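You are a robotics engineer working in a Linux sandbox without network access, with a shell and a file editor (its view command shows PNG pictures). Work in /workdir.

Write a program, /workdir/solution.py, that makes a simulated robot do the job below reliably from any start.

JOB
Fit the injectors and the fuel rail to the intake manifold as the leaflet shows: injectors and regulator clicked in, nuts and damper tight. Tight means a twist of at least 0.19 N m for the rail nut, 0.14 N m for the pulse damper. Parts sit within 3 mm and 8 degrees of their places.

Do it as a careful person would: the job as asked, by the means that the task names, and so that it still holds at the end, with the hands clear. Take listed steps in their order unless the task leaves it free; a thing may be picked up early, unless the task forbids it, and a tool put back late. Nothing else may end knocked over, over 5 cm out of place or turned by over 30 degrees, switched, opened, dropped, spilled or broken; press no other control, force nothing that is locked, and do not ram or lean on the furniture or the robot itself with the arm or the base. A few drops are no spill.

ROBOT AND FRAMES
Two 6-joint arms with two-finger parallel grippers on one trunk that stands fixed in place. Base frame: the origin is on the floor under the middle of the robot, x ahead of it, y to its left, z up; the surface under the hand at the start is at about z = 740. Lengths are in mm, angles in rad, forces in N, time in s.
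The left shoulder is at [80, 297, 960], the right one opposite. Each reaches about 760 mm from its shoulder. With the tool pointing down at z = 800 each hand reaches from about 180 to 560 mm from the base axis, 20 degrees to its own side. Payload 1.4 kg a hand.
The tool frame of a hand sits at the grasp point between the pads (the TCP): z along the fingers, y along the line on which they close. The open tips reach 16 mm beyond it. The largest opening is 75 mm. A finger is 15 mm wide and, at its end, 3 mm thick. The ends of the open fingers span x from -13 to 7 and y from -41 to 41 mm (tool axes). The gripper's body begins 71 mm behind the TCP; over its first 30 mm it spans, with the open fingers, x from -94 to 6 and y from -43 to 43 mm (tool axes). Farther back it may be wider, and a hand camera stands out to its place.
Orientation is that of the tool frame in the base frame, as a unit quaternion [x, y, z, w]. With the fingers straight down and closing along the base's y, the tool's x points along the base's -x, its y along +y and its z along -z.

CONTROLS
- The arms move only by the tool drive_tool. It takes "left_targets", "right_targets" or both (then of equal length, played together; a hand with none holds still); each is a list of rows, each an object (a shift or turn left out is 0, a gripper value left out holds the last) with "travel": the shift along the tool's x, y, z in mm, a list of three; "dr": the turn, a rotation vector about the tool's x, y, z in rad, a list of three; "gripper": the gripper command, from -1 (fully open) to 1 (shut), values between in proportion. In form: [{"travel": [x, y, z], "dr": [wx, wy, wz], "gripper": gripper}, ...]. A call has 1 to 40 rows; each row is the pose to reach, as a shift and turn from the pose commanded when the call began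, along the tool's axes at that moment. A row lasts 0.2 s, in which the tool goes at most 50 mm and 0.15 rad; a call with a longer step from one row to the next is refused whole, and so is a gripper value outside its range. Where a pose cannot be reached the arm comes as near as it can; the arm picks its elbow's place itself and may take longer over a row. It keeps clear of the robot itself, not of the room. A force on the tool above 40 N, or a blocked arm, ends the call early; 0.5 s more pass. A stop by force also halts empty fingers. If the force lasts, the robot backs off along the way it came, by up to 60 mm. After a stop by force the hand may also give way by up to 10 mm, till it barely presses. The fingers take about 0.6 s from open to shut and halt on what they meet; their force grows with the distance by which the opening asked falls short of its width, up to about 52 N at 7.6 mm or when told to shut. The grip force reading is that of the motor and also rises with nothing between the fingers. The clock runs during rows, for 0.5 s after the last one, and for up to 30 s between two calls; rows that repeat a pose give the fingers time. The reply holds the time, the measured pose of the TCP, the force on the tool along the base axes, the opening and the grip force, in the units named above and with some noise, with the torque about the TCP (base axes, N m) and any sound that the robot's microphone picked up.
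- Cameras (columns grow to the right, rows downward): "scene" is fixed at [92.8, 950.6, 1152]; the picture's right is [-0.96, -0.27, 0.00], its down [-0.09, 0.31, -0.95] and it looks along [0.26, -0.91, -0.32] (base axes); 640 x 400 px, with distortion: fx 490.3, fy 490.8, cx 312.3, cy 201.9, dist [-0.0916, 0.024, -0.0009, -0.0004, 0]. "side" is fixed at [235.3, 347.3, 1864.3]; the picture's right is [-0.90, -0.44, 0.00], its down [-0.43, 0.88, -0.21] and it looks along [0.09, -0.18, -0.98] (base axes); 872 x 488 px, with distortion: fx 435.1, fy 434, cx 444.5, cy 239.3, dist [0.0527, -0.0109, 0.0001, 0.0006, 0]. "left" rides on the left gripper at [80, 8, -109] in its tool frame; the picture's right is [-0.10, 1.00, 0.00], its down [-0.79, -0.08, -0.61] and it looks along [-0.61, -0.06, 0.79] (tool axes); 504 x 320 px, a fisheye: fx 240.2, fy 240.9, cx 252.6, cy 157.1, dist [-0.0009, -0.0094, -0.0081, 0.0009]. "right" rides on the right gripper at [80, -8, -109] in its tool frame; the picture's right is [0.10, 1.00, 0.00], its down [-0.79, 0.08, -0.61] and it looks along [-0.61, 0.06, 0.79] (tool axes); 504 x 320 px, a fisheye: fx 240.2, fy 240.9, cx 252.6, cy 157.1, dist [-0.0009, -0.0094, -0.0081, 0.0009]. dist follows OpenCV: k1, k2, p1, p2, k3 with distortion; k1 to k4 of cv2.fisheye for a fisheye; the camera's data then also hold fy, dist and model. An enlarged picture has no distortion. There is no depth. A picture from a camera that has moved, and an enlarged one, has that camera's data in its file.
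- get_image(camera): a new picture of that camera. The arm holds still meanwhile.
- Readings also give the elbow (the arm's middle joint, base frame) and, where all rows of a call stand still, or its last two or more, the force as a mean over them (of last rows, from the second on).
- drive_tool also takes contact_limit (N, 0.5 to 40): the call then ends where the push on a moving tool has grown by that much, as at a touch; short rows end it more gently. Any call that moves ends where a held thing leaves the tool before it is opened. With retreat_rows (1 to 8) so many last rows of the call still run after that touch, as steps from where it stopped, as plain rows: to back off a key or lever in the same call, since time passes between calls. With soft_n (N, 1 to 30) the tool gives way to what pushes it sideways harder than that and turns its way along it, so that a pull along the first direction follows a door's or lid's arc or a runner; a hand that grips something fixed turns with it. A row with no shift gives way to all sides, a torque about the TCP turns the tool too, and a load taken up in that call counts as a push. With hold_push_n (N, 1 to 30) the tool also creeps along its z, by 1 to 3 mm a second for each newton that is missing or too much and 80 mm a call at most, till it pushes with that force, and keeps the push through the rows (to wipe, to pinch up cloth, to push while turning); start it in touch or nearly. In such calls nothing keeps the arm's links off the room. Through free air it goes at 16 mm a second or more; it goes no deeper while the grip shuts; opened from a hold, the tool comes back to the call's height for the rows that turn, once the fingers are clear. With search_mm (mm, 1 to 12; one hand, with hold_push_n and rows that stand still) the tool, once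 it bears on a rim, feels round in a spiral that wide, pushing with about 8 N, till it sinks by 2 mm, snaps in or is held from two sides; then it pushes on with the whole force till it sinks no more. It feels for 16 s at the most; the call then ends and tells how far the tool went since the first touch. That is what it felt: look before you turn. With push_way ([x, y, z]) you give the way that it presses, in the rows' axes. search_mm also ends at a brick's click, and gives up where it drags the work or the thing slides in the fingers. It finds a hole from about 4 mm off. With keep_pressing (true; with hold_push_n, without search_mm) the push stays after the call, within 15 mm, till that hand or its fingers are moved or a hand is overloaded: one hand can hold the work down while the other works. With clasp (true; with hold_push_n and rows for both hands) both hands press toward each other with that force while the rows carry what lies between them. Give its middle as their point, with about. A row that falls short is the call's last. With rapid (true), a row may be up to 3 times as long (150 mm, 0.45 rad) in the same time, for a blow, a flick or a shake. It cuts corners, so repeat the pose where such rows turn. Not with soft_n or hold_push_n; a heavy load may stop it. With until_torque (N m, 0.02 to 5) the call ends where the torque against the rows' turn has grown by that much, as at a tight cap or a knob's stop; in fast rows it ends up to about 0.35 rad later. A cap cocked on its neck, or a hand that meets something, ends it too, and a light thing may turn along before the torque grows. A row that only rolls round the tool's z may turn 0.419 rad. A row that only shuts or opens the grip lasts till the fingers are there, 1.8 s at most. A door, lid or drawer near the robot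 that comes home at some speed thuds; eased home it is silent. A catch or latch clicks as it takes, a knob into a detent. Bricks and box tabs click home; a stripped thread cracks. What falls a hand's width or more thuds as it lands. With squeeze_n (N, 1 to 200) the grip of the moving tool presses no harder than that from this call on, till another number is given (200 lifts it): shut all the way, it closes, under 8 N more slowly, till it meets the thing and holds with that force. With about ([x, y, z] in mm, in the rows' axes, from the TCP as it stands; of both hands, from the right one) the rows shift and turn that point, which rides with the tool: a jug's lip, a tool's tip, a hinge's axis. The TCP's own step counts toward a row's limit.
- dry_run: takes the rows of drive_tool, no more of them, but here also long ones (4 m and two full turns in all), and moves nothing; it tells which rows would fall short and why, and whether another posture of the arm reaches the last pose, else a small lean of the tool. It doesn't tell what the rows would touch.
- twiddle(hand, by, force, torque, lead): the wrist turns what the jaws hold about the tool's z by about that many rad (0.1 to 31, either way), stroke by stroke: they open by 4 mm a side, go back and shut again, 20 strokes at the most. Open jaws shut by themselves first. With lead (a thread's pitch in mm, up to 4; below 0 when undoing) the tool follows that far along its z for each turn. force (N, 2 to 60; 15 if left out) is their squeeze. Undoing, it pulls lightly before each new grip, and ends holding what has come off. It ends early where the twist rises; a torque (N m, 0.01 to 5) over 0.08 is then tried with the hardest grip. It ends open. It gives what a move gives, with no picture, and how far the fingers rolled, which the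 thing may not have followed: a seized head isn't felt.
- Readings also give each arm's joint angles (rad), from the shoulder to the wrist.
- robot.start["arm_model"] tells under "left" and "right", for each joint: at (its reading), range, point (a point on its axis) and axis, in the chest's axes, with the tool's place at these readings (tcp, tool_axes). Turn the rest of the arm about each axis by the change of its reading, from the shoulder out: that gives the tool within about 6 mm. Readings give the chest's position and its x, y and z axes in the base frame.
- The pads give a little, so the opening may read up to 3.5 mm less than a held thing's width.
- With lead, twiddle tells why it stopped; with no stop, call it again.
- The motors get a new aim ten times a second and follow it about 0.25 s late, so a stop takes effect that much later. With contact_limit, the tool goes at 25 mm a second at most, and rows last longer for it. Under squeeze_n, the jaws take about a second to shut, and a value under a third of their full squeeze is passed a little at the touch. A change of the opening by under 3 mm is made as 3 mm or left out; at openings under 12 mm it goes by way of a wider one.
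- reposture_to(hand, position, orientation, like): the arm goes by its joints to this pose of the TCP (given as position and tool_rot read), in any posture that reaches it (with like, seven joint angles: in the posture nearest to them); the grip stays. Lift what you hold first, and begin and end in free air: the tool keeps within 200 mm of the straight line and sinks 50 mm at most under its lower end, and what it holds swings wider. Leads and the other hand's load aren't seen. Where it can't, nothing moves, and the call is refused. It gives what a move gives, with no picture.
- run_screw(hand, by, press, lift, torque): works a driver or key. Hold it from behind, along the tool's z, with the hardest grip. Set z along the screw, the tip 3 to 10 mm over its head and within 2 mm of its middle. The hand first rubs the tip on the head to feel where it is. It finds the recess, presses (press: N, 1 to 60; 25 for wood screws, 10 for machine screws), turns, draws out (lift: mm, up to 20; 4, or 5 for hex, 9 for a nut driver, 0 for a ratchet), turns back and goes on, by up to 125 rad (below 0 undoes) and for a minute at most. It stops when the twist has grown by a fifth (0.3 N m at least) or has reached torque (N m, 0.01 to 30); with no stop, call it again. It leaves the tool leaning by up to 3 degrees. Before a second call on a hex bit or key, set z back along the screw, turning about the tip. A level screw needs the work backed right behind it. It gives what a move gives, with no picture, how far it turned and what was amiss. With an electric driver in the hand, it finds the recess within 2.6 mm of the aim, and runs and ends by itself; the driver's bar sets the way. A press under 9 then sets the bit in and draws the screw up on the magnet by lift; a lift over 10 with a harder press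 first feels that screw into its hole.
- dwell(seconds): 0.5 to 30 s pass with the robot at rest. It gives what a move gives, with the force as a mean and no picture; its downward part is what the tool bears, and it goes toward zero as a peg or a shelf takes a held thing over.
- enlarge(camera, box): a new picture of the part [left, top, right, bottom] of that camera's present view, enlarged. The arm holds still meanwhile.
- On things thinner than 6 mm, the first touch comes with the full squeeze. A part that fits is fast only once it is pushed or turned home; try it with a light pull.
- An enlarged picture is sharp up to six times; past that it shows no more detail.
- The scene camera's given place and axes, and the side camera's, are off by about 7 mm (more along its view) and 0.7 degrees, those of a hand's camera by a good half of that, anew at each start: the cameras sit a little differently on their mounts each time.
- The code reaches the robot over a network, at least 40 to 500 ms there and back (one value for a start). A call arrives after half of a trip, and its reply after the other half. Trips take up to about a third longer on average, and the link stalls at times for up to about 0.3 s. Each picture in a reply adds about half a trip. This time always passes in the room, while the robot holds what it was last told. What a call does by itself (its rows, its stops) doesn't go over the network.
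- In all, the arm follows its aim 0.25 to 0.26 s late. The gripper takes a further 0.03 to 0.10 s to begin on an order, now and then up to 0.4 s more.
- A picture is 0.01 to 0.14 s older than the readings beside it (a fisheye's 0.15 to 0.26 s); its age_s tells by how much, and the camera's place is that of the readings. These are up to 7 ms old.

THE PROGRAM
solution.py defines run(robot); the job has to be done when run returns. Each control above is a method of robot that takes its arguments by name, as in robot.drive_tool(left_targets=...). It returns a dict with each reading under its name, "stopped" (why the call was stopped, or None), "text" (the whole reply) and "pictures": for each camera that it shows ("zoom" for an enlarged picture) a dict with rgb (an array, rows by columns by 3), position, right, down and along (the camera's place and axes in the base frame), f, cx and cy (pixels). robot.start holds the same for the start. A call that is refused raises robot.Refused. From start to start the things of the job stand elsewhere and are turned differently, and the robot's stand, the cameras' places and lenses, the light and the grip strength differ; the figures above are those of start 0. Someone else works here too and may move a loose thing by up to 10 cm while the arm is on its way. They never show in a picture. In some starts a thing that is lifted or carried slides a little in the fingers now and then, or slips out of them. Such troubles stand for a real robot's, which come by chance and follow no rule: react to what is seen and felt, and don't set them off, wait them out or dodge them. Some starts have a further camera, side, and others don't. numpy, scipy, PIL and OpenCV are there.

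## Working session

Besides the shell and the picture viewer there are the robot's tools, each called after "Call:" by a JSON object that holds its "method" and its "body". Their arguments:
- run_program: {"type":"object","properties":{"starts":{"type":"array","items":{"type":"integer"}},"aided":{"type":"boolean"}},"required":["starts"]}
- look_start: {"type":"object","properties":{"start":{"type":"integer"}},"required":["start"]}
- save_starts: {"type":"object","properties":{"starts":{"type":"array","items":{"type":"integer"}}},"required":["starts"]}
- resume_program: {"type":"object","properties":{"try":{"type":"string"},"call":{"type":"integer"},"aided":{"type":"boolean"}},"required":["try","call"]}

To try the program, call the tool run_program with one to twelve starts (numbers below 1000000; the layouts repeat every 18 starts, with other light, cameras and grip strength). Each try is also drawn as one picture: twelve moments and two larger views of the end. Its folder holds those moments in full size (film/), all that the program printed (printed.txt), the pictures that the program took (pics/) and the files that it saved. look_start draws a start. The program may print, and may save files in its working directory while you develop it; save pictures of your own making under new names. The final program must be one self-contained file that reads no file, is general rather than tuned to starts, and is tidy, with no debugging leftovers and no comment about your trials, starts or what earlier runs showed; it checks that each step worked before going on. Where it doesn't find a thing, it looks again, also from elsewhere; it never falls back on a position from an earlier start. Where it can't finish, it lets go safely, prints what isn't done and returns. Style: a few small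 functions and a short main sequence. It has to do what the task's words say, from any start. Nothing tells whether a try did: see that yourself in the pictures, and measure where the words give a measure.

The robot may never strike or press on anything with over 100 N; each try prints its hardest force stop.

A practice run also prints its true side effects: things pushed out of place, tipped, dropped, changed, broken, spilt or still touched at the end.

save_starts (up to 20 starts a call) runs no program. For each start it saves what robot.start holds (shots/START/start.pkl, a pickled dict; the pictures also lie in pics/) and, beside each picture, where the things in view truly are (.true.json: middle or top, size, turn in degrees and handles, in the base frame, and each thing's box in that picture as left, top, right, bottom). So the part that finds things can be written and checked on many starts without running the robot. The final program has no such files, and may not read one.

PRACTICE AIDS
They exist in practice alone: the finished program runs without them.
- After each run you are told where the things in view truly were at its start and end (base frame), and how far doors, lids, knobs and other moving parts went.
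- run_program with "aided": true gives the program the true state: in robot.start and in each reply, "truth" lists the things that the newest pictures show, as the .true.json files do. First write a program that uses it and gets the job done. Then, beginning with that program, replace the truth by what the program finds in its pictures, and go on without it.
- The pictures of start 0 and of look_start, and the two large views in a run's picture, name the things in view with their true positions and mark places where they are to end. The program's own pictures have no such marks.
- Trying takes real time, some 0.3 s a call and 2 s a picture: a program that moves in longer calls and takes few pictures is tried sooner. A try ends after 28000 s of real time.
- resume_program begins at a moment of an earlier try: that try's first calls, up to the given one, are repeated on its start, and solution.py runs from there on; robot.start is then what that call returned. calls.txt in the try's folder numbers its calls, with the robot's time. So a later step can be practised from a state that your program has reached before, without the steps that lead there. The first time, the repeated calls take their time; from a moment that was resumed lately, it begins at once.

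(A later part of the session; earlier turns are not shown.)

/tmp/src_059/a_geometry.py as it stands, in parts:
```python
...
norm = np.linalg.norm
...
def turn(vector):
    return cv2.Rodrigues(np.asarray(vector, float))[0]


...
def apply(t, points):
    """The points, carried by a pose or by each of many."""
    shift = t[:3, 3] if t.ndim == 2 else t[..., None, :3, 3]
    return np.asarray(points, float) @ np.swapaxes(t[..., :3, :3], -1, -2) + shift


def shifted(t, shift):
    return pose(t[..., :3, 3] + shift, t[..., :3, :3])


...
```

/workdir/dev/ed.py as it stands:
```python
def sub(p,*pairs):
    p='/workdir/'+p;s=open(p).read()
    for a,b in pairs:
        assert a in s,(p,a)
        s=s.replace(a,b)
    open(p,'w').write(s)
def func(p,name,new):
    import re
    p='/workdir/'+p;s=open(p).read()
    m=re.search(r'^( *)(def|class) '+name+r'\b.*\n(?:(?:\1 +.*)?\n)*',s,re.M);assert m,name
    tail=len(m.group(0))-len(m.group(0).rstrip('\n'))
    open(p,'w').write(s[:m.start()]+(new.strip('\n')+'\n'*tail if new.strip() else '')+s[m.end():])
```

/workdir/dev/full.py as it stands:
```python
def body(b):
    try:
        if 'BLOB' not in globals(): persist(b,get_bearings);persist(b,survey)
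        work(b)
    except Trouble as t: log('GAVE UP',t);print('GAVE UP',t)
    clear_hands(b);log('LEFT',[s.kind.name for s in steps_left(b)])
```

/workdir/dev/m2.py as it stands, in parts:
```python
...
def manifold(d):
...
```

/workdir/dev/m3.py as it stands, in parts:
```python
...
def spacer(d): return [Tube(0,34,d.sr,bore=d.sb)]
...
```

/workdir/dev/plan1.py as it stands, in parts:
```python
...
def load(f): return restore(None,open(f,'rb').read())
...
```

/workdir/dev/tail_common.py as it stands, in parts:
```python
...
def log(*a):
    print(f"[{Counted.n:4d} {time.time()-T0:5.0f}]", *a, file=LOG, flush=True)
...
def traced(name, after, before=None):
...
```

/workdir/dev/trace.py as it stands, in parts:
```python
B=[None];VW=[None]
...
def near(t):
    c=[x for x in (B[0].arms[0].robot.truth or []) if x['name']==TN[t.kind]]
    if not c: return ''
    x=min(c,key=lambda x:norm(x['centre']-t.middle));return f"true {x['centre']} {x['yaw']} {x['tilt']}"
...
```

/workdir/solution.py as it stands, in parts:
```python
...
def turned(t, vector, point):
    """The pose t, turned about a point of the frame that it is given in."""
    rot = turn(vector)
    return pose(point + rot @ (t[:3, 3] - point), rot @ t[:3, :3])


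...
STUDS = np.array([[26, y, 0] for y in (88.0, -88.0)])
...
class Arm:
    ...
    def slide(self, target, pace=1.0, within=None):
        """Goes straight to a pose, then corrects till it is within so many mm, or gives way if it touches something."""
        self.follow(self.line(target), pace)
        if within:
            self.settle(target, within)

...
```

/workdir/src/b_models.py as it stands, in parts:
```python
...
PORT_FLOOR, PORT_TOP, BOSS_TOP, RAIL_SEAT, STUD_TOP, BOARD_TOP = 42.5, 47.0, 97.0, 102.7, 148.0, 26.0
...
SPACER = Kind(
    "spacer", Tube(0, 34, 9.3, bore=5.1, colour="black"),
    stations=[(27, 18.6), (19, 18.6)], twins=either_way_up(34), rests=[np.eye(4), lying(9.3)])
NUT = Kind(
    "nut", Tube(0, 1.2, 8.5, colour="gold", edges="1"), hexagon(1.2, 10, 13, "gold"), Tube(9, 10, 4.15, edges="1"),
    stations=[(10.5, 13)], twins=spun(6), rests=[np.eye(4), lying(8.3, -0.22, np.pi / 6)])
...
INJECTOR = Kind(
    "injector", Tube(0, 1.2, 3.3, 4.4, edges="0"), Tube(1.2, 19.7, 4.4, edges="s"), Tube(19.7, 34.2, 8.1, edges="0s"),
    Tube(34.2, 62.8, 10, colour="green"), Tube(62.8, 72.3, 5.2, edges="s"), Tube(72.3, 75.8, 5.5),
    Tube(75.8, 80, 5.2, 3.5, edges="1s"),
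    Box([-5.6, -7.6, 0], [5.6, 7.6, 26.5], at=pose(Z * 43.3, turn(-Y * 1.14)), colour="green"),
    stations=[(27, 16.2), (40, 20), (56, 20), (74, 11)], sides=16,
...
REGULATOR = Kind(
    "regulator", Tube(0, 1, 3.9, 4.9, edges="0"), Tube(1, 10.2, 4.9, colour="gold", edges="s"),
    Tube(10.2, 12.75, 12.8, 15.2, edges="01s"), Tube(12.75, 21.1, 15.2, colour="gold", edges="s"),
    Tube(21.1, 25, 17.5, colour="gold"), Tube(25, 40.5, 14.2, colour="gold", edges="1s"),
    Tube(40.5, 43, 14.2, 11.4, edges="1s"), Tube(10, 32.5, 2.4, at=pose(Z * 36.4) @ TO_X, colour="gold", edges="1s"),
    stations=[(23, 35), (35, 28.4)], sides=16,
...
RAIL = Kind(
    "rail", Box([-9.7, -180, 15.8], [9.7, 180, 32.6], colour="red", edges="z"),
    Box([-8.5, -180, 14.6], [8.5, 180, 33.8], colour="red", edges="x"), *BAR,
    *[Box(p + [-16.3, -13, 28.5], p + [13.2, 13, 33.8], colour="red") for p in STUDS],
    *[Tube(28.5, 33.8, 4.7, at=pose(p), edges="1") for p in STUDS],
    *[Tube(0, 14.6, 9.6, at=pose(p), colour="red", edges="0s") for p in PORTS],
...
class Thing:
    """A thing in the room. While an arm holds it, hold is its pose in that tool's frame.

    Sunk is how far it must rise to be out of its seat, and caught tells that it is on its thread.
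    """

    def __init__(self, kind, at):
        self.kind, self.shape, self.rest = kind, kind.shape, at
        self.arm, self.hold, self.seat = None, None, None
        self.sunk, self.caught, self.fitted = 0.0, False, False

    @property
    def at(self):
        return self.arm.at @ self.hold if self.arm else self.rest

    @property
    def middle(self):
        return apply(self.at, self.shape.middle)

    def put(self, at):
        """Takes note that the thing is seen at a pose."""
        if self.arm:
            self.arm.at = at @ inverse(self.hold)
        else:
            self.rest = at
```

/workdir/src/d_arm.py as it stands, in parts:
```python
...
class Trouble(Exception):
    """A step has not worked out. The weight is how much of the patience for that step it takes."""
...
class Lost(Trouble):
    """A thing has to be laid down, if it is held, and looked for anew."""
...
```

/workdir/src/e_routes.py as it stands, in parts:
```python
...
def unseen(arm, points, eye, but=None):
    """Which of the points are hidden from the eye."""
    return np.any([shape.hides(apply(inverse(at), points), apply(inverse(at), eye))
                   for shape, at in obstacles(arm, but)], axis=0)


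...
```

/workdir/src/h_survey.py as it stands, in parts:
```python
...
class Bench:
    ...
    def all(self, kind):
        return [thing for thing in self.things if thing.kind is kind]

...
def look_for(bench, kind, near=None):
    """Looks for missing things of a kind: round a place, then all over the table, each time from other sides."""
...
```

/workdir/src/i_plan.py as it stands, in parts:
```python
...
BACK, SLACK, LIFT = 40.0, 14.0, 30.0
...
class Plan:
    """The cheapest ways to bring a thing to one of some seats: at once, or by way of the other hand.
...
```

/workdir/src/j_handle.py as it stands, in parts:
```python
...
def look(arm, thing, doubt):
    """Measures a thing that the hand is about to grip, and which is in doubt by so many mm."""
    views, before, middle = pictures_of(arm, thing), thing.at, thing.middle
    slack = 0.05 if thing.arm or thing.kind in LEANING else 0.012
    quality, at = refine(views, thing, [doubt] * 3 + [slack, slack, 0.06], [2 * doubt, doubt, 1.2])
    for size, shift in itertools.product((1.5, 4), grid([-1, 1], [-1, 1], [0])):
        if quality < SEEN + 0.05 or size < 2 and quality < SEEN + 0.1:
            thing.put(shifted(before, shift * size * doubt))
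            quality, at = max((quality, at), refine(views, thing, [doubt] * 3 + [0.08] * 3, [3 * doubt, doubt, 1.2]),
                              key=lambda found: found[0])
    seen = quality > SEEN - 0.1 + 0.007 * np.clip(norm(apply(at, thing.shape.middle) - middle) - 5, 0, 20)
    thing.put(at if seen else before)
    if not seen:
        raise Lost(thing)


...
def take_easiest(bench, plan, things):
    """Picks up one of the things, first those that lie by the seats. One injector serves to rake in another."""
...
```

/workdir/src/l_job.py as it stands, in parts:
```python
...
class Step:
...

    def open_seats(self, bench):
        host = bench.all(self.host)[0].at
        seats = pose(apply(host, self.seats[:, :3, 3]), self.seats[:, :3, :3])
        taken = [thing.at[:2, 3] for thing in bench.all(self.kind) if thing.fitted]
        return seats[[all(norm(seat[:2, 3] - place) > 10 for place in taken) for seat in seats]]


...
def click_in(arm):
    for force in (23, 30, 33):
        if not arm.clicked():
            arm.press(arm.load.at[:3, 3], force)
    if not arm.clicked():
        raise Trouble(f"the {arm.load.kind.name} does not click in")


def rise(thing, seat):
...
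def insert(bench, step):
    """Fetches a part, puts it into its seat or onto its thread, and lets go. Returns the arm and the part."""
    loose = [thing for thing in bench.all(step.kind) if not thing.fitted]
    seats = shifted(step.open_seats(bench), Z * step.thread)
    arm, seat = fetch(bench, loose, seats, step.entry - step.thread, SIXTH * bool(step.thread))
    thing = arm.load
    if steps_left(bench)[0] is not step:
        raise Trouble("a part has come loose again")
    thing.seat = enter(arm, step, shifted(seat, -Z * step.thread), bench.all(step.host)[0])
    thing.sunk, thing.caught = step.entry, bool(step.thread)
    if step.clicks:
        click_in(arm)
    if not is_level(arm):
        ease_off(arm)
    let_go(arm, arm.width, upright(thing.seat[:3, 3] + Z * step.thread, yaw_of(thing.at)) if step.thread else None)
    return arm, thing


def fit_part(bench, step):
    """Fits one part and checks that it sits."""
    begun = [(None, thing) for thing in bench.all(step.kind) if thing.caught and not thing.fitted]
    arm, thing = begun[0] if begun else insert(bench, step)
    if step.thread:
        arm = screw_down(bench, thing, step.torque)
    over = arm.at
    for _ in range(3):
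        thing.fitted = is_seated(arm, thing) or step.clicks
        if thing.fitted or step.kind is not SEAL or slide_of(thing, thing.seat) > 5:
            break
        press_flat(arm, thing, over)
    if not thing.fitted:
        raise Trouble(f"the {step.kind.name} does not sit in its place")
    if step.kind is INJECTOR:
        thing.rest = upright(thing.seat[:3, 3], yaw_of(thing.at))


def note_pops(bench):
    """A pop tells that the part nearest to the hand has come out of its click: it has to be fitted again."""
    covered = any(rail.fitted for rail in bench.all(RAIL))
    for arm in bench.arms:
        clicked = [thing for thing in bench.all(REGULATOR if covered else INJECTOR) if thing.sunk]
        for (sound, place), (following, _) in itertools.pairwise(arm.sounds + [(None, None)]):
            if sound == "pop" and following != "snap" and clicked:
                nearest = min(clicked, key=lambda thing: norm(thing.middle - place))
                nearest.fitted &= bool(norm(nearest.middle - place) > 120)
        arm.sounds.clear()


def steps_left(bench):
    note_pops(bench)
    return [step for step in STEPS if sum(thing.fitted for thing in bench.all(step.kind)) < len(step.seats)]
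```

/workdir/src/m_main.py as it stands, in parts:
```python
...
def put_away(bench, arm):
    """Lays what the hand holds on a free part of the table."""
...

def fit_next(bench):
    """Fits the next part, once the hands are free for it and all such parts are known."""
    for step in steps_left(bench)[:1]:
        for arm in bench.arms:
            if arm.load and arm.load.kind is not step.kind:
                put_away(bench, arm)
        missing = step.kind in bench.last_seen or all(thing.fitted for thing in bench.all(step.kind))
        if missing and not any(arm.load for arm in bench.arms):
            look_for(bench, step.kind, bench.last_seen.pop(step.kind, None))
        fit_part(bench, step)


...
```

```bash
cd /workdir; cat > /tmp/t4.py <<'EOF'
import sys
sys.path.insert(0,'dev')
from ed import sub,func
sub('src/j_handle.py',
 ('''    """Measures a thing that the hand is about to grip, and which is in doubt by so many mm."""
''','''    """Measures a thing that the hand is about to grip, and which is in doubt by so many mm, unless it is hidden."""
'''),
 ('''    if not seen:
        raise Lost(thing)
''','''    if not seen and unseen(arm, apply(before, thing.kind.paint), views[0].at[:3, 3], thing).mean() < 0.4:
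        raise Lost(thing)
'''))
sub('src/b_models.py',
 ('''    Sunk is how far it must rise to be out of its seat, and caught tells that it is on its thread.
''','''    Sunk is how far it must rise to be out of its seat, caught tells that it is on its thread,
    and doubts is how often it has been suspected of being out of its click.
'''),
 ('self.sunk, self.caught, self.fitted = 0.0, False, False','self.sunk, self.caught, self.fitted, self.doubts = 0.0, False, False, 0'))
sub('src/l_job.py',
 ('''    def open_seats(self, bench):
''','''    def open_seats(self, bench, loose):
'''),
 ('''for thing in bench.all(self.kind) if thing.fitted]
''','''for thing in bench.all(self.kind) if thing.sunk and thing not in loose]
'''),
 ('''    seats = shifted(step.open_seats(bench), Z * step.thread)
''','''    loose = [thing for thing in loose if thing.arm] or [thing for thing in loose if thing.sunk][:1] or loose
    seats = shifted(step.open_seats(bench, loose), Z * step.thread)
'''),
 ('''        raise Trouble(f"the {arm.load.kind.name} does not click in")
''','''        raise Trouble(f"the {arm.load.kind.name} does not click in")
    arm.sounds.pop()
'''))
func('src/l_job.py','note_pops','''def note_pops(bench):
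    """A pop that no snap makes up for tells that a part is out of its click, so the nearest one is fitted anew.

    If that one pops as it is drawn out, it was not the loose one, and the next has its turn.
    """
    sounds = [sound for arm in bench.arms for sound in arm.sounds]
    pops = [place for sound, place in sounds if sound == "pop"]
    kind = REGULATOR if any(nut.caught for nut in bench.all(NUT)) else INJECTOR
    for place in pops[len(sounds) - len(pops):]:
        suspects = [thing for thing in bench.all(kind) if thing.fitted and thing.doubts < 2]
        for thing in sorted(suspects, key=lambda thing: (thing.doubts, norm(thing.middle - place)))[:1]:
            thing.fitted, thing.doubts = False, thing.doubts + 1
    for arm in bench.arms:
        arm.sounds.clear()
''')
sub('src/m_main.py',
 ('''def fit_next(bench):
''','''def uncover(bench):
    """Takes the rail off and lays it down, if it is over the injectors."""
    if not bench.all(RAIL):
        look_for(bench, RAIL, bench.last_seen.pop(RAIL, None))
    rail, seat = bench.all(RAIL)[0], shifted(bench.manifold.at, Z * RAIL_SEAT)
    if norm(rail.at[:3, 3] - seat[:3, 3]) < 45:
        rail.fitted = False
        put_away(bench, take_easiest(bench, Plan(bench, rail, seat[None], LIFT), [rail]))


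def fit_next(bench):
'''),
 ('''        missing = step.kind in''','''        if step.kind is INJECTOR and any(spacer.fitted for spacer in bench.all(SPACER)):
            uncover(bench)
        missing = step.kind in'''))
EOF
python3 /tmp/t4.py; grep -n "sunk" src/*.py; grep -n "note_pops" -A16 src/l_job.py | head -24
```

```text
src/b_models.py:150:        self.sunk, self.caught, self.fitted, self.doubts = 0.0, False, False, 0
src/h_survey.py:168:    """A thing that has been seen at a pose, raised a little if that has it sunk into the ground."""
src/j_handle.py:85:    arm.slide(shifted(arm.at, Z * (LIFT + arm.load.sunk)), 0.4)
src/j_handle.py:86:    arm.load.sunk = 0.0
src/j_handle.py:94:    if room[0] < min(0, room.max() - 2) and not arm.load.sunk:
src/l_job.py:20:        taken = [thing.at[:2, 3] for thing in bench.all(self.kind) if thing.sunk and thing not in loose]
src/l_job.py:149:    loose = [thing for thing in loose if thing.arm] or [thing for thing in loose if thing.sunk][:1] or loose
src/l_job.py:156:    thing.sunk, thing.caught = step.entry, bool(step.thread)
183:def note_pops(bench):
184-    """A pop that no snap makes up for tells that a part is out of its click, so the nearest one is fitted anew.
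185-
186-    If that one pops as it is drawn out, it was not the loose one, and the next has its turn.
187-    """
188-    sounds = [sound for arm in bench.arms for sound in arm.sounds]
189-    pops = [place for sound, place in sounds if sound == "pop"]
190-    kind = REGULATOR if any(nut.caught for nut in bench.all(NUT)) else INJECTOR
191-    for place in pops[len(sounds) - len(pops):]:
192-        suspects = [thing for thing in bench.all(kind) if thing.fitted and thing.doubts < 2]
193-        for thing in sorted(suspects, key=lambda thing: (thing.doubts, norm(thing.middle - place)))[:1]:
194-            thing.fitted, thing.doubts = False, thing.doubts + 1
195-    for arm in bench.arms:
196-        arm.sounds.clear()
197-
198-
199-def steps_left(bench):
200:    note_pops(bench)
201-    return [step for step in STEPS if sum(thing.fitted for thing in bench.all(step.kind)) < len(step.seats)]
```

```bash
cd /workdir; cat > /tmp/t4.py <<'EOF'
import sys
sys.path.insert(0,'dev')
from ed import sub,func
sub('src/l_job.py',
 ('''    over = arm.at
''','''    over, thing.fitted = arm.at, step.clicks
'''))
EOF
python3 /tmp/t4.py
cat > dev/sab.py <<'EOF'
_lower=lower
SAB=[0]
def lower(arm,step,seat):
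    m=B[0].manifold.at[:2,3]
    if step.kind is RAIL and not SAB[0] and any(norm(m-p)<25 for p in ((475,50),(525,-100),(425,100))):
        SAB[0]=1;p=apply(seat,STUDS[int(m[1]>75)])
        arm.slide(turned(arm.at,Z*0.022,p),0.5,0.5);log('SABOTAGE')
    r=_lower(arm,step,seat)
    if step.kind is RAIL: log('  lower',r,near(arm.load))
    return r
traced('uncover',lambda *a:0,lambda b:log('UNCOVER'))
EOF
./build.sh dev/trace.py dev/sab.py dev/full.py; python3 -c "import ast;ast.parse(open('solution.py').read())"
```

```text
2635 solution.py
```

Call:
{"method": "run_program", "body": {"starts": [218,223,224,225,226,227,228,229,230], "aided": true}}

```text
start 218: the program ran to its end; ended at 3306 s after 2286 calls; force stops 0; side effects: none; picture: runs/068_start218/film.png
truly, at the start (base frame, mm): injector seal middle [490.0, 398.0, 772.0], turned -90.0 degrees; injector seal middle [514.0, 366.0, 772.0], turned -90.0 degrees; injector seal middle [490.0, 334.0, 772.0], turned -90.0 degrees; injector seal middle [514.0, 302.0, 772.0], turned -90.0 degrees; rail spacer middle [492.0, -224.0, 783.0], turned -90.0 degrees; rail spacer middle [492.0, -274.0, 783.0], turned -90.0 degrees; fuel rail middle [451.0, 80.0, 777.0], turned -95.0 degrees; fuel injector middle [666.0, 481.0, 749.0], turned 76.0 degrees; fuel injector middle [802.0, 445.0, 749.0], turned -67.0 degrees; fuel injector middle [528.0, 233.0, 760.0], turned 72.0 degrees; fuel injector middle [427.0, 424.0, 749.0], turned -8.0 degrees; rail nut middle [552.0, -224.0, 771.0], turned -90.0 degrees; rail nut middle [552.0, -274.0, 771.0], turned -90.0 degrees; pressure regulator middle [413.0, -177.0, 758.0], turned -179.0 degrees; pulse damper middle [522.0, -317.0, 781.0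], turned -90.0 degrees; fittings board middle [567.0, -269.0, 753.0], turned -90.0 degrees
truly, at the end (base frame, mm): injector seal middle [575.0, 94.0, 789.0], turned -101.0 degrees; injector seal middle [575.0, 6.0, 789.0], turned -150.0 degrees; injector seal middle [575.0, 182.0, 789.0], turned 106.0 degrees; injector seal middle [575.0, -82.0, 789.0], turned -137.0 degrees; rail spacer middle [602.0, 137.0, 855.0], turned -27.0 degrees; rail spacer middle [601.0, -39.0, 855.0], turned -58.0 degrees; fuel rail middle [590.0, 50.0, 867.0], turned -90.0 degrees; fuel injector middle [566.0, -82.0, 816.0], turned -89.0 degrees; fuel injector middle [566.0, 94.0, 816.0], turned -91.0 degrees; fuel injector middle [566.0, 6.0, 816.0], turned -91.0 degrees; fuel injector middle [566.0, 182.0, 816.0], turned -89.0 degrees; rail nut middle [601.0, -38.0, 883.0], turned -57.0 degrees; rail nut middle [601.0, 138.0, 883.0], turned -158.0 degrees; pressure regulator middle [575.0, -117.0, 902.0], turned -88.0 degrees; pulse damper middle [576.0, 210.0, 896.0], turned -147.0 degrees; fittings board middle [567.0, -269.0, 753.0], turned -90.0 degrees
Trouble: the injector has been shifted.
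Trouble: the injector is not where it was.
Trouble: the injector has been shifted.
Trouble: the left arm falls short.
Trouble: the spacer cannot reach its place as it is held.

start 223: the program ran to its end; ended at 3037 s after 1915 calls; force stops 1, the hardest at 40 N; side effects: none; picture: runs/068_start223/film.png
truly, at the start (base frame, mm): injector seal middle [390.0, 398.0, 772.0], turned -90.0 degrees; injector seal middle [414.0, 366.0, 772.0], turned -90.0 degrees; injector seal middle [390.0, 334.0, 772.0], turned -90.0 degrees; injector seal middle [414.0, 302.0, 772.0], turned -90.0 degrees; rail spacer middle [368.0, -203.0, 783.0], turned -93.0 degrees; rail spacer middle [365.0, -253.0, 783.0], turned -93.0 degrees; fuel rail middle [388.0, 76.0, 777.0], turned -99.0 degrees; fuel injector middle [644.0, 369.0, 749.0], turned 126.0 degrees; fuel injector middle [636.0, 483.0, 749.0], turned -46.0 degrees; fuel injector middle [675.0, 302.0, 749.0], turned -8.0 degrees; fuel injector middle [303.0, 406.0, 749.0], turned 105.0 degrees; rail nut middle [428.0, -206.0, 771.0], turned -93.0 degrees; rail nut middle [425.0, -256.0, 771.0], turned -93.0 degrees; pressure regulator middle [444.0, -377.0, 758.0], turned -4.0 degrees; pulse damper middle [392.0, -297.0, 781.0], turned -93.0 degrees; yellow nut driver middle [508.0, -298.0, 808.0], turned -93.0 degrees
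truly, at the end (base frame, mm): injector seal middle [475.0, 182.0, 789.0], turned 46.0 degrees; injector seal middle [475.0, 6.0, 789.0], turned -105.0 degrees; injector seal middle [475.0, 94.0, 789.0], turned 71.0 degrees; injector seal middle [475.0, -82.0, 789.0], turned -136.0 degrees; rail spacer middle [501.0, -39.0, 855.0], turned -19.0 degrees; rail spacer middle [502.0, 138.0, 855.0], turned -50.0 degrees; fuel rail middle [490.0, 50.0, 867.0], turned -90.0 degrees; fuel injector middle [466.0, -82.0, 816.0], turned -89.0 degrees; fuel injector middle [466.0, 94.0, 816.0], turned -90.0 degrees; fuel injector middle [466.0, 6.0, 816.0], turned -90.0 degrees; fuel injector middle [466.0, 182.0, 816.0], turned -90.0 degrees; rail nut middle [501.0, -38.0, 883.0], turned -112.0 degrees; rail nut middle [501.0, 138.0, 883.0], turned -38.0 degrees; pressure regulator middle [475.0, -117.0, 902.0], turned -88.0 degrees; pulse damper middle [476.0, 210.0, 896.0], turned -18.0 degrees; yellow nut driver middle [508.0, -298.0, 808.0], turned -93.0 degrees
Trouble: the seal is not where it was.
Trouble: the rail is not where it was.

start 224: the program ran to its end; ended at 3316 s after 2064 calls; force stops 1, the hardest at 40 N; side effects: none; picture: runs/068_start224/film.png
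truly, at the start (base frame, mm): injector seal middle [390.0, 248.0, 772.0], turned -90.0 degrees; injector seal middle [414.0, 216.0, 772.0], turned -90.0 degrees; injector seal middle [390.0, 184.0, 772.0], turned -90.0 degrees; injector seal middle [414.0, 152.0, 772.0], turned -90.0 degrees; rail spacer middle [465.0, -417.0, 783.0], turned -73.0 degrees; rail spacer middle [480.0, -465.0, 783.0], turned -73.0 degrees; fuel rail middle [306.0, -110.0, 763.0], turned -84.0 degrees; fuel injector middle [415.0, 59.0, 752.0], turned 176.0 degrees; fuel injector middle [693.0, 268.0, 749.0], turned -109.0 degrees; fuel injector middle [598.0, 222.0, 749.0], turned 175.0 degrees; fuel injector middle [686.0, 112.0, 749.0], turned -37.0 degrees; rail nut middle [523.0, -400.0, 771.0], turned -73.0 degrees; rail nut middle [537.0, -447.0, 771.0], turned -73.0 degrees; pressure regulator middle [304.0, -432.0, 758.0], turned -79.0 degrees; pulse damper middle [521.0, -497.0, 781.0], turned -73.0 degrees; rail rest middle [342.0, -193.0, 754.0], turned -84.0 degrees
truly, at the end (base frame, mm): injector seal middle [475.0, -56.0, 789.0], turned -49.0 degrees; injector seal middle [475.0, -144.0, 789.0], turned 166.0 degrees; injector seal middle [475.0, 32.0, 789.0], turned -74.0 degrees; injector seal middle [475.0, -232.0, 789.0], turned -93.0 degrees; rail spacer middle [501.0, -188.0, 855.0], turned -27.0 degrees; rail spacer middle [502.0, -12.0, 855.0], turned -38.0 degrees; fuel rail middle [490.0, -100.0, 867.0], turned -90.0 degrees; fuel injector middle [466.0, -232.0, 816.0], turned -89.0 degrees; fuel injector middle [466.0, -56.0, 816.0], turned -89.0 degrees; fuel injector middle [466.0, 32.0, 816.0], turned -90.0 degrees; fuel injector middle [466.0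, -144.0, 816.0], turned -89.0 degrees; rail nut middle [501.0, -188.0, 883.0], turned -68.0 degrees; rail nut middle [501.0, -12.0, 883.0], turned -50.0 degrees; pressure regulator middle [475.0, -267.0, 902.0], turned -89.0 degrees; pulse damper middle [476.0, 60.0, 896.0], turned 17.0 degrees; injector rack middle [475.0, 200.0, 753.0], turned -90.0 degrees
Trouble: the seal does not sit in its place.
Trouble: the injector is not where it was.
Trouble: the left arm falls short.
Trouble: the left arm falls short.
Trouble: the left arm falls short.

start 225: the program ran to its end; ended at 2678 s after 1766 calls; force stops 0; side effects: none; picture: runs/068_start225/film.png
truly, at the start (base frame, mm): injector seal middle [503.0, 348.0, 772.0], turned -101.0 degrees; injector seal middle [520.0, 312.0, 772.0], turned -101.0 degrees; injector seal middle [491.0, 286.0, 772.0], turned -101.0 degrees; injector seal middle [508.0, 249.0, 772.0], turned -101.0 degrees; rail spacer middle [402.0, -336.0, 783.0], turned -109.0 degrees; rail spacer middle [386.0, -383.0, 783.0], turned -109.0 degrees; fuel rail middle [356.0, -8.0, 763.0], turned 81.0 degrees; fuel injector middle [383.0, 202.0, 749.0], turned -158.0 degrees; fuel injector middle [511.0, -37.0, 777.0], turned -89.0 degrees; fuel injector middle [576.0, 137.0, 755.0], turned 48.0 degrees; fuel injector middle [392.0, 345.0, 749.0], turned -158.0 degrees; rail nut middle [459.0, -356.0, 771.0], turned -109.0 degrees; rail nut middle [442.0, -403.0, 771.0], turned -109.0 degrees; pressure regulator middle [639.0, -348.0, 758.0], turned -7.0 degrees; pulse damper middle [400.0, -434.0, 781.0], turned -109.0 degrees; rail rest middle [334.0, 31.0, 754.0], turned -97.0 degrees
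truly, at the end (base frame, mm): injector seal middle [475.0, -182.0, 789.0], turned -112.0 degrees; injector seal middle [475.0, -94.0, 789.0], turned -149.0 degrees; injector seal middle [475.0, 82.0, 789.0], turned -125.0 degrees; injector seal middle [475.0, -6.0, 789.0], turned -147.0 degrees; rail spacer middle [502.0, -138.0, 855.0], turned -138.0 degrees; rail spacer middle [502.0, 38.0, 855.0], turned -4.0 degrees; fuel rail middle [490.0, -50.0, 867.0], turned -90.0 degrees; fuel injector middle [466.0, -6.0, 816.0], turned -91.0 degrees; fuel injector middle [466.0, 82.0, 816.0], turned -91.0 degrees; fuel injector middle [466.0, -94.0, 816.0], turned -88.0 degrees; fuel injector middle [466.0, -182.0, 816.0], turned -89.0 degrees; rail nut middle [501.0, -138.0, 883.0], turned -66.0 degrees; rail nut middle [501.0, 38.0, 883.0], turned -39.0 degrees; pressure regulator middle [475.0, -217.0, 902.0], turned -89.0 degrees; pulse damper middle [476.0, 110.0, 896.0], turned -64.0 degrees; number three inlet cap middle [433.0, 510.0, 762.0], turned -90.0 degrees
Trouble: the right arm falls short.

start 226: the program ran to its end; ended at 4154 s after 2693 calls; force stops 0; side effects: none; picture: runs/068_start226/film.png
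truly, at the start (base frame, mm): injector seal middle [513.0, 275.0, 772.0], turned -86.0 degrees; injector seal middle [539.0, 244.0, 772.0], turned -86.0 degrees; injector seal middle [518.0, 211.0, 772.0], turned -86.0 degrees; injector seal middle [544.0, 181.0, 772.0], turned -86.0 degrees; rail spacer middle [439.0, -435.0, 783.0], turned -61.0 degrees; rail spacer middle [464.0, -479.0, 783.0], turned -61.0 degrees; fuel rail middle [435.0, -101.0, 777.0], turned -83.0 degrees; fuel injector middle [698.0, 321.0, 749.0], turned 76.0 degrees; fuel injector middle [399.0, 218.0, 749.0], turned 37.0 degrees; fuel injector middle [403.0, 359.0, 749.0], turned 46.0 degrees; fuel injector middle [710.0, 118.0, 749.0], turned 63.0 degrees; rail nut middle [492.0, -406.0, 771.0], turned -61.0 degrees; rail nut middle [516.0, -450.0, 771.0], turned -61.0 degrees; pressure regulator middle [692.0, -214.0, 758.0], turned 75.0 degrees; pulse damper middle [511.0, -502.0, 781.0], turned -61.0 degrees; number three inlet cap middle [483.0, 460.0, 762.0], turned -90.0 degrees
truly, at the end (base frame, mm): injector seal middle [525.0, 32.0, 789.0], turned -126.0 degrees; injector seal middle [525.0, -232.0, 789.0], turned 95.0 degrees; injector seal middle [525.0, -144.0, 789.0], turned -117.0 degrees; injector seal middle [525.0, -56.0, 789.0], turned -78.0 degrees; rail spacer middle [552.0, -188.0, 855.0], turned -30.0 degrees; rail spacer middle [551.0, -12.0, 855.0], turned -29.0 degrees; fuel rail middle [540.0, -101.0, 867.0], turned -90.0 degrees; fuel injector middle [516.0, -56.0, 816.0], turned -89.0 degrees; fuel injector middle [516.0, -232.0, 816.0], turned -90.0 degrees; fuel injector middle [516.0, -144.0, 816.0], turned -89.0 degrees; fuel injector middle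 [516.0, 32.0, 816.0], turned -91.0 degrees; rail nut middle [551.0, -188.0, 883.0], turned -67.0 degrees; rail nut middle [551.0, -12.0, 883.0], turned -51.0 degrees; pressure regulator middle [525.0, -268.0, 902.0], turned -90.0 degrees; pulse damper middle [526.0, 59.0, 896.0], turned 13.0 degrees; number three inlet cap middle [483.0, 460.0, 762.0], turned -90.0 degrees
Trouble: the seal does not come to rest over its place.
Trouble: the injector does not come to rest over its place.
Trouble: the regulator has been shifted.

start 227: the program ran to its end; ended at 3726 s after 2322 calls; force stops 0; side effects: none; picture: runs/068_start227/film.png
truly, at the start (base frame, mm): injector seal middle [407.0, 454.0, 772.0], turned -80.0 degrees; injector seal middle [436.0, 426.0, 772.0], turned -80.0 degrees; injector seal middle [417.0, 391.0, 772.0], turned -80.0 degrees; injector seal middle [446.0, 363.0, 772.0], turned -80.0 degrees; rail spacer middle [435.0, -149.0, 783.0], turned -100.0 degrees; rail spacer middle [426.0, -199.0, 783.0], turned -100.0 degrees; fuel rail middle [315.0, 68.0, 777.0], turned -81.0 degrees; fuel injector middle [279.0, 322.0, 749.0], turned 11.0 degrees; fuel injector middle [295.0, 507.0, 749.0], turned 14.0 degrees; fuel injector middle [415.0, 551.0, 749.0], turned 88.0 degrees; fuel injector middle [659.0, 480.0, 749.0], turned 111.0 degrees; rail nut middle [494.0, -159.0, 771.0], turned -100.0 degrees; rail nut middle [485.0, -209.0, 771.0], turned -100.0 degrees; pressure regulator middle [642.0, -197.0, 758.0], turned 19.0 degrees; pulse damper middle [449.0, -246.0, 781.0], turned -100.0 degrees; yellow nut driver middle [563.0, -259.0, 808.0], turned -100.0 degrees
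truly, at the end (base frame, mm): injector seal middle [425.0, 144.0, 789.0], turned -136.0 degrees; injector seal middle [425.0, 56.0, 789.0], turned 45.0 degrees; injector seal middle [425.0, -32.0, 789.0], turned -163.0 degrees; injector seal middle [425.0, 232.0, 789.0], turned 65.0 degrees; rail spacer middle [452.0, 12.0, 855.0], turned -127.0 degrees; rail spacer middle [452.0, 188.0, 855.0], turned -65.0 degrees; fuel rail middle [440.0, 100.0, 867.0], turned -90.0 degrees; fuel injector middle [416.0, 56.0, 816.0], turned -89.0 degrees; fuel injector middle [417.0, -32.0, 816.0], turned -89.0 degrees; fuel injector middle [416.0, 144.0, 816.0], turned -91.0 degrees; fuel injector middle [416.0, 232.0, 816.0], turned -90.0 degrees; rail nut middle [451.0, 12.0, 883.0], turned -96.0 degrees; rail nut middle [451.0, 188.0, 883.0], turned -52.0 degrees; pressure regulator middle [425.0, -67.0, 902.0], turned -88.0 degrees; pulse damper middle [426.0, 260.0, 896.0], turned 34.0 degrees; yellow nut driver middle [563.0, -259.0, 808.0], turned -100.0 degrees
Trouble: the right arm falls short.
Trouble: the regulator has been shifted.

start 228: the program ran to its end; ended at 2687 s after 1860 calls; force stops 0; side effects: none; picture: runs/068_start228/film.png
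truly, at the start (base frame, mm): injector seal middle [413.0, 492.0, 772.0], turned -98.0 degrees; injector seal middle [432.0, 457.0, 772.0], turned -98.0 degrees; injector seal middle [404.0, 428.0, 772.0], turned -98.0 degrees; injector seal middle [423.0, 393.0, 772.0], turned -98.0 degrees; rail spacer middle [419.0, -180.0, 783.0], turned -88.0 degrees; rail spacer middle [421.0, -230.0, 783.0], turned -88.0 degrees; fuel rail middle [360.0, 100.0, 777.0], turned -91.0 degrees; fuel injector middle [296.0, 469.0, 749.0], turned -139.0 degrees; fuel injector middle [431.0, 131.0, 753.0], turned 176.0 degrees; fuel injector middle [307.0, 357.0, 749.0], turned 139.0 degrees; fuel injector middle [300.0, 283.0, 749.0], turned 18.0 degrees; rail nut middle [479.0, -178.0, 771.0], turned -88.0 degrees; rail nut middle [481.0, -228.0, 771.0], turned -88.0 degrees; pressure regulator middle [367.0, -76.0, 760.0], turned -161.0 degrees; pulse damper middle [452.0, -272.0, 781.0], turned -88.0 degrees; fittings board middle [495.0, -222.0, 753.0], turned -88.0 degrees
truly, at the end (base frame, mm): injector seal middle [475.0, -32.0, 789.0], turned -123.0 degrees; injector seal middle [475.0, 56.0, 789.0], turned -140.0 degrees; injector seal middle [475.0, 144.0, 789.0], turned 146.0 degrees; injector seal middle [475.0, 232.0, 789.0], turned -112.0 degrees; rail spacer middle [501.0, 11.0, 855.0], turned -51.0 degrees; rail spacer middle [502.0, 188.0, 855.0], turned -52.0 degrees; fuel rail middle [490.0, 100.0, 867.0], turned -90.0 degrees; fuel injector middle [466.0, -32.0, 816.0], turned -90.0 degrees; fuel injector middle [466.0, 232.0, 816.0], turned -91.0 degrees; fuel injector middle [466.0, 144.0, 816.0], turned -90.0 degrees; fuel injector middle [466.0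, 56.0, 816.0], turned -90.0 degrees; rail nut middle [501.0, 12.0, 883.0], turned -49.0 degrees; rail nut middle [501.0, 188.0, 883.0], turned -35.0 degrees; pressure regulator middle [474.0, -67.0, 902.0], turned -91.0 degrees; pulse damper middle [476.0, 260.0, 896.0], turned 33.0 degrees; yellow nut driver middle [567.0, -262.0, 808.0], turned -88.0 degrees
Trouble: the seal does not sit in its place.

start 229: the program ran to its end; ended at 3887 s after 2096 calls; force stops 0; side effects: none; picture: runs/068_start229/film.png
truly, at the start (base frame, mm): injector seal middle [440.0, 298.0, 772.0], turned -90.0 degrees; injector seal middle [464.0, 266.0, 772.0], turned -90.0 degrees; injector seal middle [440.0, 234.0, 772.0], turned -90.0 degrees; injector seal middle [464.0, 202.0, 772.0], turned -90.0 degrees; rail spacer middle [442.0, -377.0, 783.0], turned -73.0 degrees; rail spacer middle [457.0, -424.0, 783.0], turned -73.0 degrees; fuel rail middle [387.0, -70.0, 777.0], turned -96.0 degrees; fuel injector middle [354.0, 262.0, 749.0], turned -76.0 degrees; fuel injector middle [725.0, 234.0, 749.0], turned -91.0 degrees; fuel injector middle [475.0, 15.0, 753.0], turned -160.0 degrees; fuel injector middle [642.0, 163.0, 751.0], turned 67.0 degrees; rail nut middle [499.0, -359.0, 771.0], turned -73.0 degrees; rail nut middle [514.0, -406.0, 771.0], turned -73.0 degrees; pressure regulator middle [579.0, -276.0, 758.0], turned 92.0 degrees; pulse damper middle [498.0, -456.0, 781.0], turned -73.0 degrees; rail rest middle [373.0, -69.0, 754.0], turned -96.0 degrees
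truly, at the end (base frame, mm): injector seal middle [525.0, 82.0, 789.0], turned 64.0 degrees; injector seal middle [525.0, -181.0, 789.0], turned 178.0 degrees; injector seal middle [525.0, -94.0, 789.0], turned -90.0 degrees; injector seal middle [525.0, -5.0, 789.0], turned -135.0 degrees; rail spacer middle [551.0, -138.0, 855.0], turned -33.0 degrees; rail spacer middle [552.0, 39.0, 855.0], turned 1.0 degrees; fuel rail middle [540.0, -50.0, 867.0], turned -90.0 degrees; fuel injector middle [516.0, -6.0, 816.0], turned -90.0 degrees; fuel injector middle [516.0, 82.0, 816.0], turned -90.0 degrees; fuel injector middle [516.0, -182.0, 816.0], turned -90.0 degrees; fuel injector middle [516.0, -94.0, 816.0], turned -90.0 degrees; rail nut middle [551.0, -138.0, 883.0], turned -67.0 degrees; rail nut middle [551.0, 38.0, 883.0], turned 10.0 degrees; pressure regulator middle [525.0, -217.0, 902.0], turned -89.0 degrees; pulse damper middle [526.0, 110.0, 896.0], turned -38.0 degrees; number three inlet cap middle [483.0, 510.0, 762.0], turned -90.0 degrees
Trouble: the regulator has been shifted.
Trouble: the damper does not go into its seat.

start 230: the program ran to its end; ended at 2632 s after 1779 calls; force stops 0; side effects: none; picture: runs/068_start230/film.png
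truly, at the start (base frame, mm): injector seal middle [390.0, 348.0, 772.0], turned -90.0 degrees; injector seal middle [414.0, 316.0, 772.0], turned -90.0 degrees; injector seal middle [390.0, 284.0, 772.0], turned -90.0 degrees; injector seal middle [414.0, 252.0, 772.0], turned -90.0 degrees; rail spacer middle [474.0, -314.0, 783.0], turned -75.0 degrees; rail spacer middle [487.0, -363.0, 783.0], turned -75.0 degrees; fuel rail middle [386.0, -10.0, 777.0], turned -82.0 degrees; fuel injector middle [453.0, 414.0, 749.0], turned -72.0 degrees; fuel injector middle [633.0, 204.0, 753.0], turned 7.0 degrees; fuel injector middle [315.0, 321.0, 749.0], turned -97.0 degrees; fuel injector middle [592.0, 255.0, 749.0], turned 145.0 degrees; rail nut middle [532.0, -299.0, 771.0], turned -75.0 degrees; rail nut middle [545.0, -347.0, 771.0], turned -75.0 degrees; pressure regulator middle [625.0, -219.0, 763.0], turned -108.0 degrees; pulse damper middle [527.0, -396.0, 781.0], turned -75.0 degrees; fittings board middle [558.0, -339.0, 753.0], turned -75.0 degrees
truly, at the end (base frame, mm): injector seal middle [475.0, 44.0, 789.0], turned -165.0 degrees; injector seal middle [475.0, -44.0, 789.0], turned -93.0 degrees; injector seal middle [475.0, 132.0, 789.0], turned 64.0 degrees; injector seal middle [475.0, -132.0, 789.0], turned -68.0 degrees; rail spacer middle [502.0, -88.0, 855.0], turned -5.0 degrees; rail spacer middle [502.0, 88.0, 855.0], turned -24.0 degrees; fuel rail middle [489.0, 0.0, 867.0], turned -90.0 degrees; fuel injector middle [466.0, -44.0, 816.0], turned -90.0 degrees; fuel injector middle [466.0, 44.0, 816.0], turned -93.0 degrees; fuel injector middle [466.0, -132.0, 816.0], turned -89.0 degrees; fuel injector middle [466.0, 132.0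, 816.0], turned -89.0 degrees; rail nut middle [501.0, 88.0, 883.0], turned -35.0 degrees; rail nut middle [501.0, -88.0, 883.0], turned -51.0 degrees; pressure regulator middle [474.0, -167.0, 902.0], turned -91.0 degrees; pulse damper middle [476.0, 160.0, 896.0], turned 38.0 degrees; injector rack middle [475.0, 300.0, 753.0], turned -90.0 degrees
Trouble: the right arm was stopped on its way.
```

```bash
cd /workdir; for r in runs/068_start*; do echo "== $r snaps $(grep -o 'snap' $r/log.txt | wc -l) pops $(grep -o 'pop' $r/log.txt | wc -l)"; grep -E "TROUBLE|SABOTAGE|UNCOVER|  lower|pop|thud|crack|PUT_AWAY|ease_on|force on|blocked|tighten|SHOVE" $r/log.txt | cut -c1-185; done
```

```text
== runs/068_start218 snaps 5 pops 0
[ 456   759] SHOVE [804.09 451.92 751.42] 23.120132707872703 [ -55.11 -133.04    0.  ] with load
[ 470   775] TROUBLE the injector has been shifted  <shove <shove <take_easiest <fetch <insert <fit_part <fit_next <persist
[ 501   825] TROUBLE the injector is not where it was  <look <grip <hand_over <fetch <insert <fit_part <fit_next <persist
[ 508   831] PUT_AWAY right
[ 604  1038] SHOVE [766.26 346.45 749.4 ] 22.449658383869988 [-22.96 -55.43   0.  ] with load
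[ 614  1060] TROUBLE the injector has been shifted  <shove <shove <take_easiest <fetch <insert <fit_part <fit_next <persist
[ 732  1214] TROUBLE the left arm falls short  <follow <follow_ <slide <lift <pick_up <take_easiest <fetch <insert <fit_part <fit_next <persist
[1030  1587] TROUBLE the spacer cannot reach its place as it is held  <line_up <enter <insert <fit_part <fit_next <persist
[1320  1865]   ease_on True true [590.0, 50.0, 871.0] -90.0 0
[1618  2127]     tighten 0.46 0.40 0.70 0.46 12.9 true [601.0, -38.0, 883.0] -57.0 0
[1957  2424]     tighten 0.44 0.40 0.70 0.44 12.1 true [601.0, 138.0, 883.0] -158.0 0
[2275  2693]     tighten 0.26 0.34 0.29 0.26 30.0 true [576.0, 210.0, 896.0] -147.0 0
== runs/068_start223 snaps 5 pops 0
[ 241   556] TROUBLE the seal is not where it was  <look <grip <pick_up <take_easiest <fetch <insert <fit_part <fit_next <persist
[ 822  1259]    !! drive_tool stopped in row 1 (left hand): the force on the tool passed its limit at 40 N (the readings are from after the stop); the commanded pose is now the measured
[1105  1595] TROUBLE the rail is not where it was  <sight_load <line_up <enter <insert <fit_part <fit_next <persist
[1113  1600] PUT_AWAY left
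[1185  1687] SABOTAGE
[1187  1691]   lower False true [492.0, 50.0, 881.0] -89.0 3
[1216  1726]   lower True true [490.0, 50.0, 867.0] -90.0 0
[1421  1933]     tighten 0.39 0.36 0.64 0.39 12.5 true [501.0, -38.0, 883.0] -112.0 0
[1577  2117]     tighten 0.21 0.38 0.30 0.19 12.0 true [501.0, 138.0, 883.0] -30.0 0
[1589  2129]     tighten 0.38 0.38 0.70 0.38 12.2 true [501.0, 138.0, 883.0] -38.0 0
[1904  2468]     tighten 0.33 0.33 0.70 0.33 30.0 true [476.0, 210.0, 896.0] -18.0 0
== runs/068_start224 snaps 5 pops 0
[ 407   695] TROUBLE the seal does not sit in its place  <fit_part <fit_next <persist
[ 719  1081] TROUBLE the injector is not where it was  <look <grip <pick_up <take_easiest <fetch <insert <fit_part <fit_next <persist
[1252  1712]   lower True true [490.0, -99.0, 867.0] -90.0 1
[1408  1894]     tighten 0.43 0.39 0.70 0.43 12.0 true [501.0, -188.0, 883.0] -68.0 0
[1733  2195]     tighten 0.12 0.40 0.12 0.12 11.8 true [501.0, -12.0, 883.0] -34.0 0
[1749  2209]     tighten 0.4 0.40 0.70 0.4 12.0 true [501.0, -12.0, 883.0] -50.0 0
[1985  2435] TROUBLE the left arm falls short  <follow <follow_ <move <screw_down <fit_part <fit_next <persist
[1992  2438] TROUBLE the left arm falls short  <follow <follow_ <move <screw_down <fit_part <fit_next <persist
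[1999  2441] TROUBLE the left arm falls short  <follow <follow_ <move <screw_down <fit_part <fit_next <persist
[2011  2447]    !! drive_tool stopped in row 1 (left hand): the force on the tool passed its limit at 40 N (the readings are from after the stop); the commanded pose is now the measured
[2053  2518]     tighten 0.46 0.33 0.70 0.46 30.1 true [476.0, 60.0, 896.0] 17.0 0
== runs/068_start225 snaps 5 pops 0
[ 498   820] TROUBLE the right arm falls short  <follow <follow_ <move <go_and_see <watch <is_seated <fit_part <fit_next <persist
[1043  1472]   lower False true [491.0, -49.0, 884.0] -90.0 2
[1118  1568]   lower True true [490.0, -49.0, 867.0] -90.0 1
[1267  1754]     tighten 0.4 0.37 0.70 0.4 12.0 true [501.0, -138.0, 883.0] -66.0 0
[1527  2002]     tighten 0.4 0.38 0.70 0.4 12.0 true [501.0, 38.0, 883.0] -39.0 0
[1755  2254]     tighten 0.54 0.32 0.70 0.54 30.2 true [476.0, 110.0, 896.0] -64.0 0
== runs/068_start226 snaps 8 pops 3
[ 633  1133] TROUBLE the seal does not come to rest over its place  <line_up <enter <insert <fit_part <fit_next <persist
[ 964  1549] TROUBLE the injector does not come to rest over its place  <line_up <enter <insert <fit_part <fit_next <persist
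[1543  2129] SABOTAGE
[1545  2133]    !! drive_tool None {} ['heard: pop, pop']
[1545  2133]   lower True true [540.0, -100.0, 872.0] -90.0 2
[1557  2156] UNCOVER
[1580  2172] PUT_AWAY right
[1601  2199]    !! drive_tool None {} ['heard: pop']
[1648  2257] UNCOVER
[1787  2415]   lower True true [540.0, -100.0, 867.0] -90.0 0
[2009  2633]     tighten 0.39 0.39 0.61 0.39 12.5 true [551.0, -188.0, 883.0] -67.0 0
[2335  2892]     tighten 0.45 0.41 0.70 0.45 12.2 true [551.0, -12.0, 883.0] -51.0 0
[2344  2913] SHOVE [ 701.29 -212.44  757.38] 18.077365575116463 [  -0. -156.    0.] None
[2357  2924] TROUBLE the regulator has been shifted  <shove <shove <take_easiest <fetch <insert <fit_part <fit_next <persist
[2483  3051]    !! drive_tool stopped in row 11 (left hand): the arm was blocked; the commanded pose is now the measured one {} ['heard: snap', 'stops so far: 1', 'stopped in row 11 (le
[2668  3233]     tighten 0.16 0.36 0.17 0.16 30.6 true [526.0, 59.0, 896.0] 26.0 0
[2682  3245]     tighten 0.41 0.36 0.70 0.41 30.1 true [526.0, 59.0, 896.0] 13.0 0
== runs/068_start227 snaps 7 pops 2
[ 529   829] TROUBLE the right arm falls short  <follow <follow_ <move <go_and_see <watch <is_seated <fit_part <fit_next <persist
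[1296  1745] SABOTAGE
[1298  1750]    !! drive_tool None {} ['heard: pop, pop']
[1298  1750]   lower False true [438.0, 99.0, 877.0] -89.0 5
[1411  1887]   lower False true [440.0, 97.0, 885.0] -90.0 1
[1531  2060]   lower False true [438.0, 101.0, 880.0] -91.0 3
[1668  2315]   lower True true [440.0, 100.0, 867.0] -90.0 1
[1822  2499]     tighten 0.38 0.37 0.55 0.38 12.2 true [451.0, 12.0, 883.0] -96.0 0
[2025  2704]     tighten 0.39 0.38 0.61 0.39 12.2 true [451.0, 188.0, 883.0] -52.0 0
[2034  2734] SHOVE [ 635.25 -207.24  757.46] 9.277474359696532 [  0. 120.   0.] None
[2044  2746] TROUBLE the regulator has been shifted  <shove <shove <take_easiest <fetch <insert <fit_part <fit_next <persist
[2311  3009]     tighten 0.44 0.33 0.70 0.44 30.1 true [426.0, 260.0, 896.0] 34.0 0
== runs/068_start228 snaps 6 pops 1
[ 287   605] TROUBLE the seal does not sit in its place  <fit_part <fit_next <persist
[1098  1585]    !! drive_tool None {} ['heard: pop']
[1098  1585]   lower False true [488.0, 101.0, 880.0] -89.0 4
[1135  1624]   lower True true [489.0, 100.0, 867.0] -90.0 1
[1427  1863]     tighten 0.39 0.38 0.70 0.39 12.0 true [501.0, 12.0, 883.0] -50.0 0
[1614  2069]     tighten 0.37 0.36 0.70 0.37 12.0 true [501.0, 188.0, 883.0] -35.0 0
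[1849  2336]     tighten 0.43 0.32 0.70 0.43 30.0 true [476.0, 260.0, 896.0] 33.0 0
== runs/068_start229 snaps 5 pops 0
[1029  1630]   lower True true [540.0, -50.0, 867.0] -90.0 1
[1288  1889]     tighten 0.43 0.40 0.70 0.43 12.3 true [551.0, -138.0, 883.0] -67.0 0
[1600  2206]     tighten 0.49 0.39 0.70 0.49 11.9 true [551.0, 38.0, 883.0] 10.0 0
[1609  2274] SHOVE [ 572.17 -289.26  759.33] 12.051202211275678 [-96.   0.   0.] None
[1617  2285] TROUBLE the regulator has been shifted  <shove <shove <take_easiest <fetch <insert <fit_part <fit_next <persist
[1978  2662] TROUBLE the damper does not go into its seat  <enter <insert <fit_part <fit_next <persist
[2085  2792]     tighten 0.34 0.33 0.70 0.34 30.1 true [526.0, 110.0, 896.0] -38.0 0
== runs/068_start230 snaps 5 pops 0
[1013  1408]   lower True true [489.0, 1.0, 867.0] -90.0 1
[1170  1605]     tighten 0.39 0.38 0.70 0.39 12.2 true [501.0, -88.0, 883.0] -51.0 0
[1339  1780]     tighten 0.48 0.39 0.70 0.48 12.2 true [501.0, 88.0, 883.0] -35.0 0
[1550  1982] TROUBLE the right arm was stopped on its way  <follow <follow_ <slide <lift <pick_up <take_easiest <fetch <insert <fit_part <fit_next <persist
[1768  2216]     tighten 0.53 0.34 0.70 0.53 30.1 true [476.0, 160.0, 896.0] 38.0 0
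```

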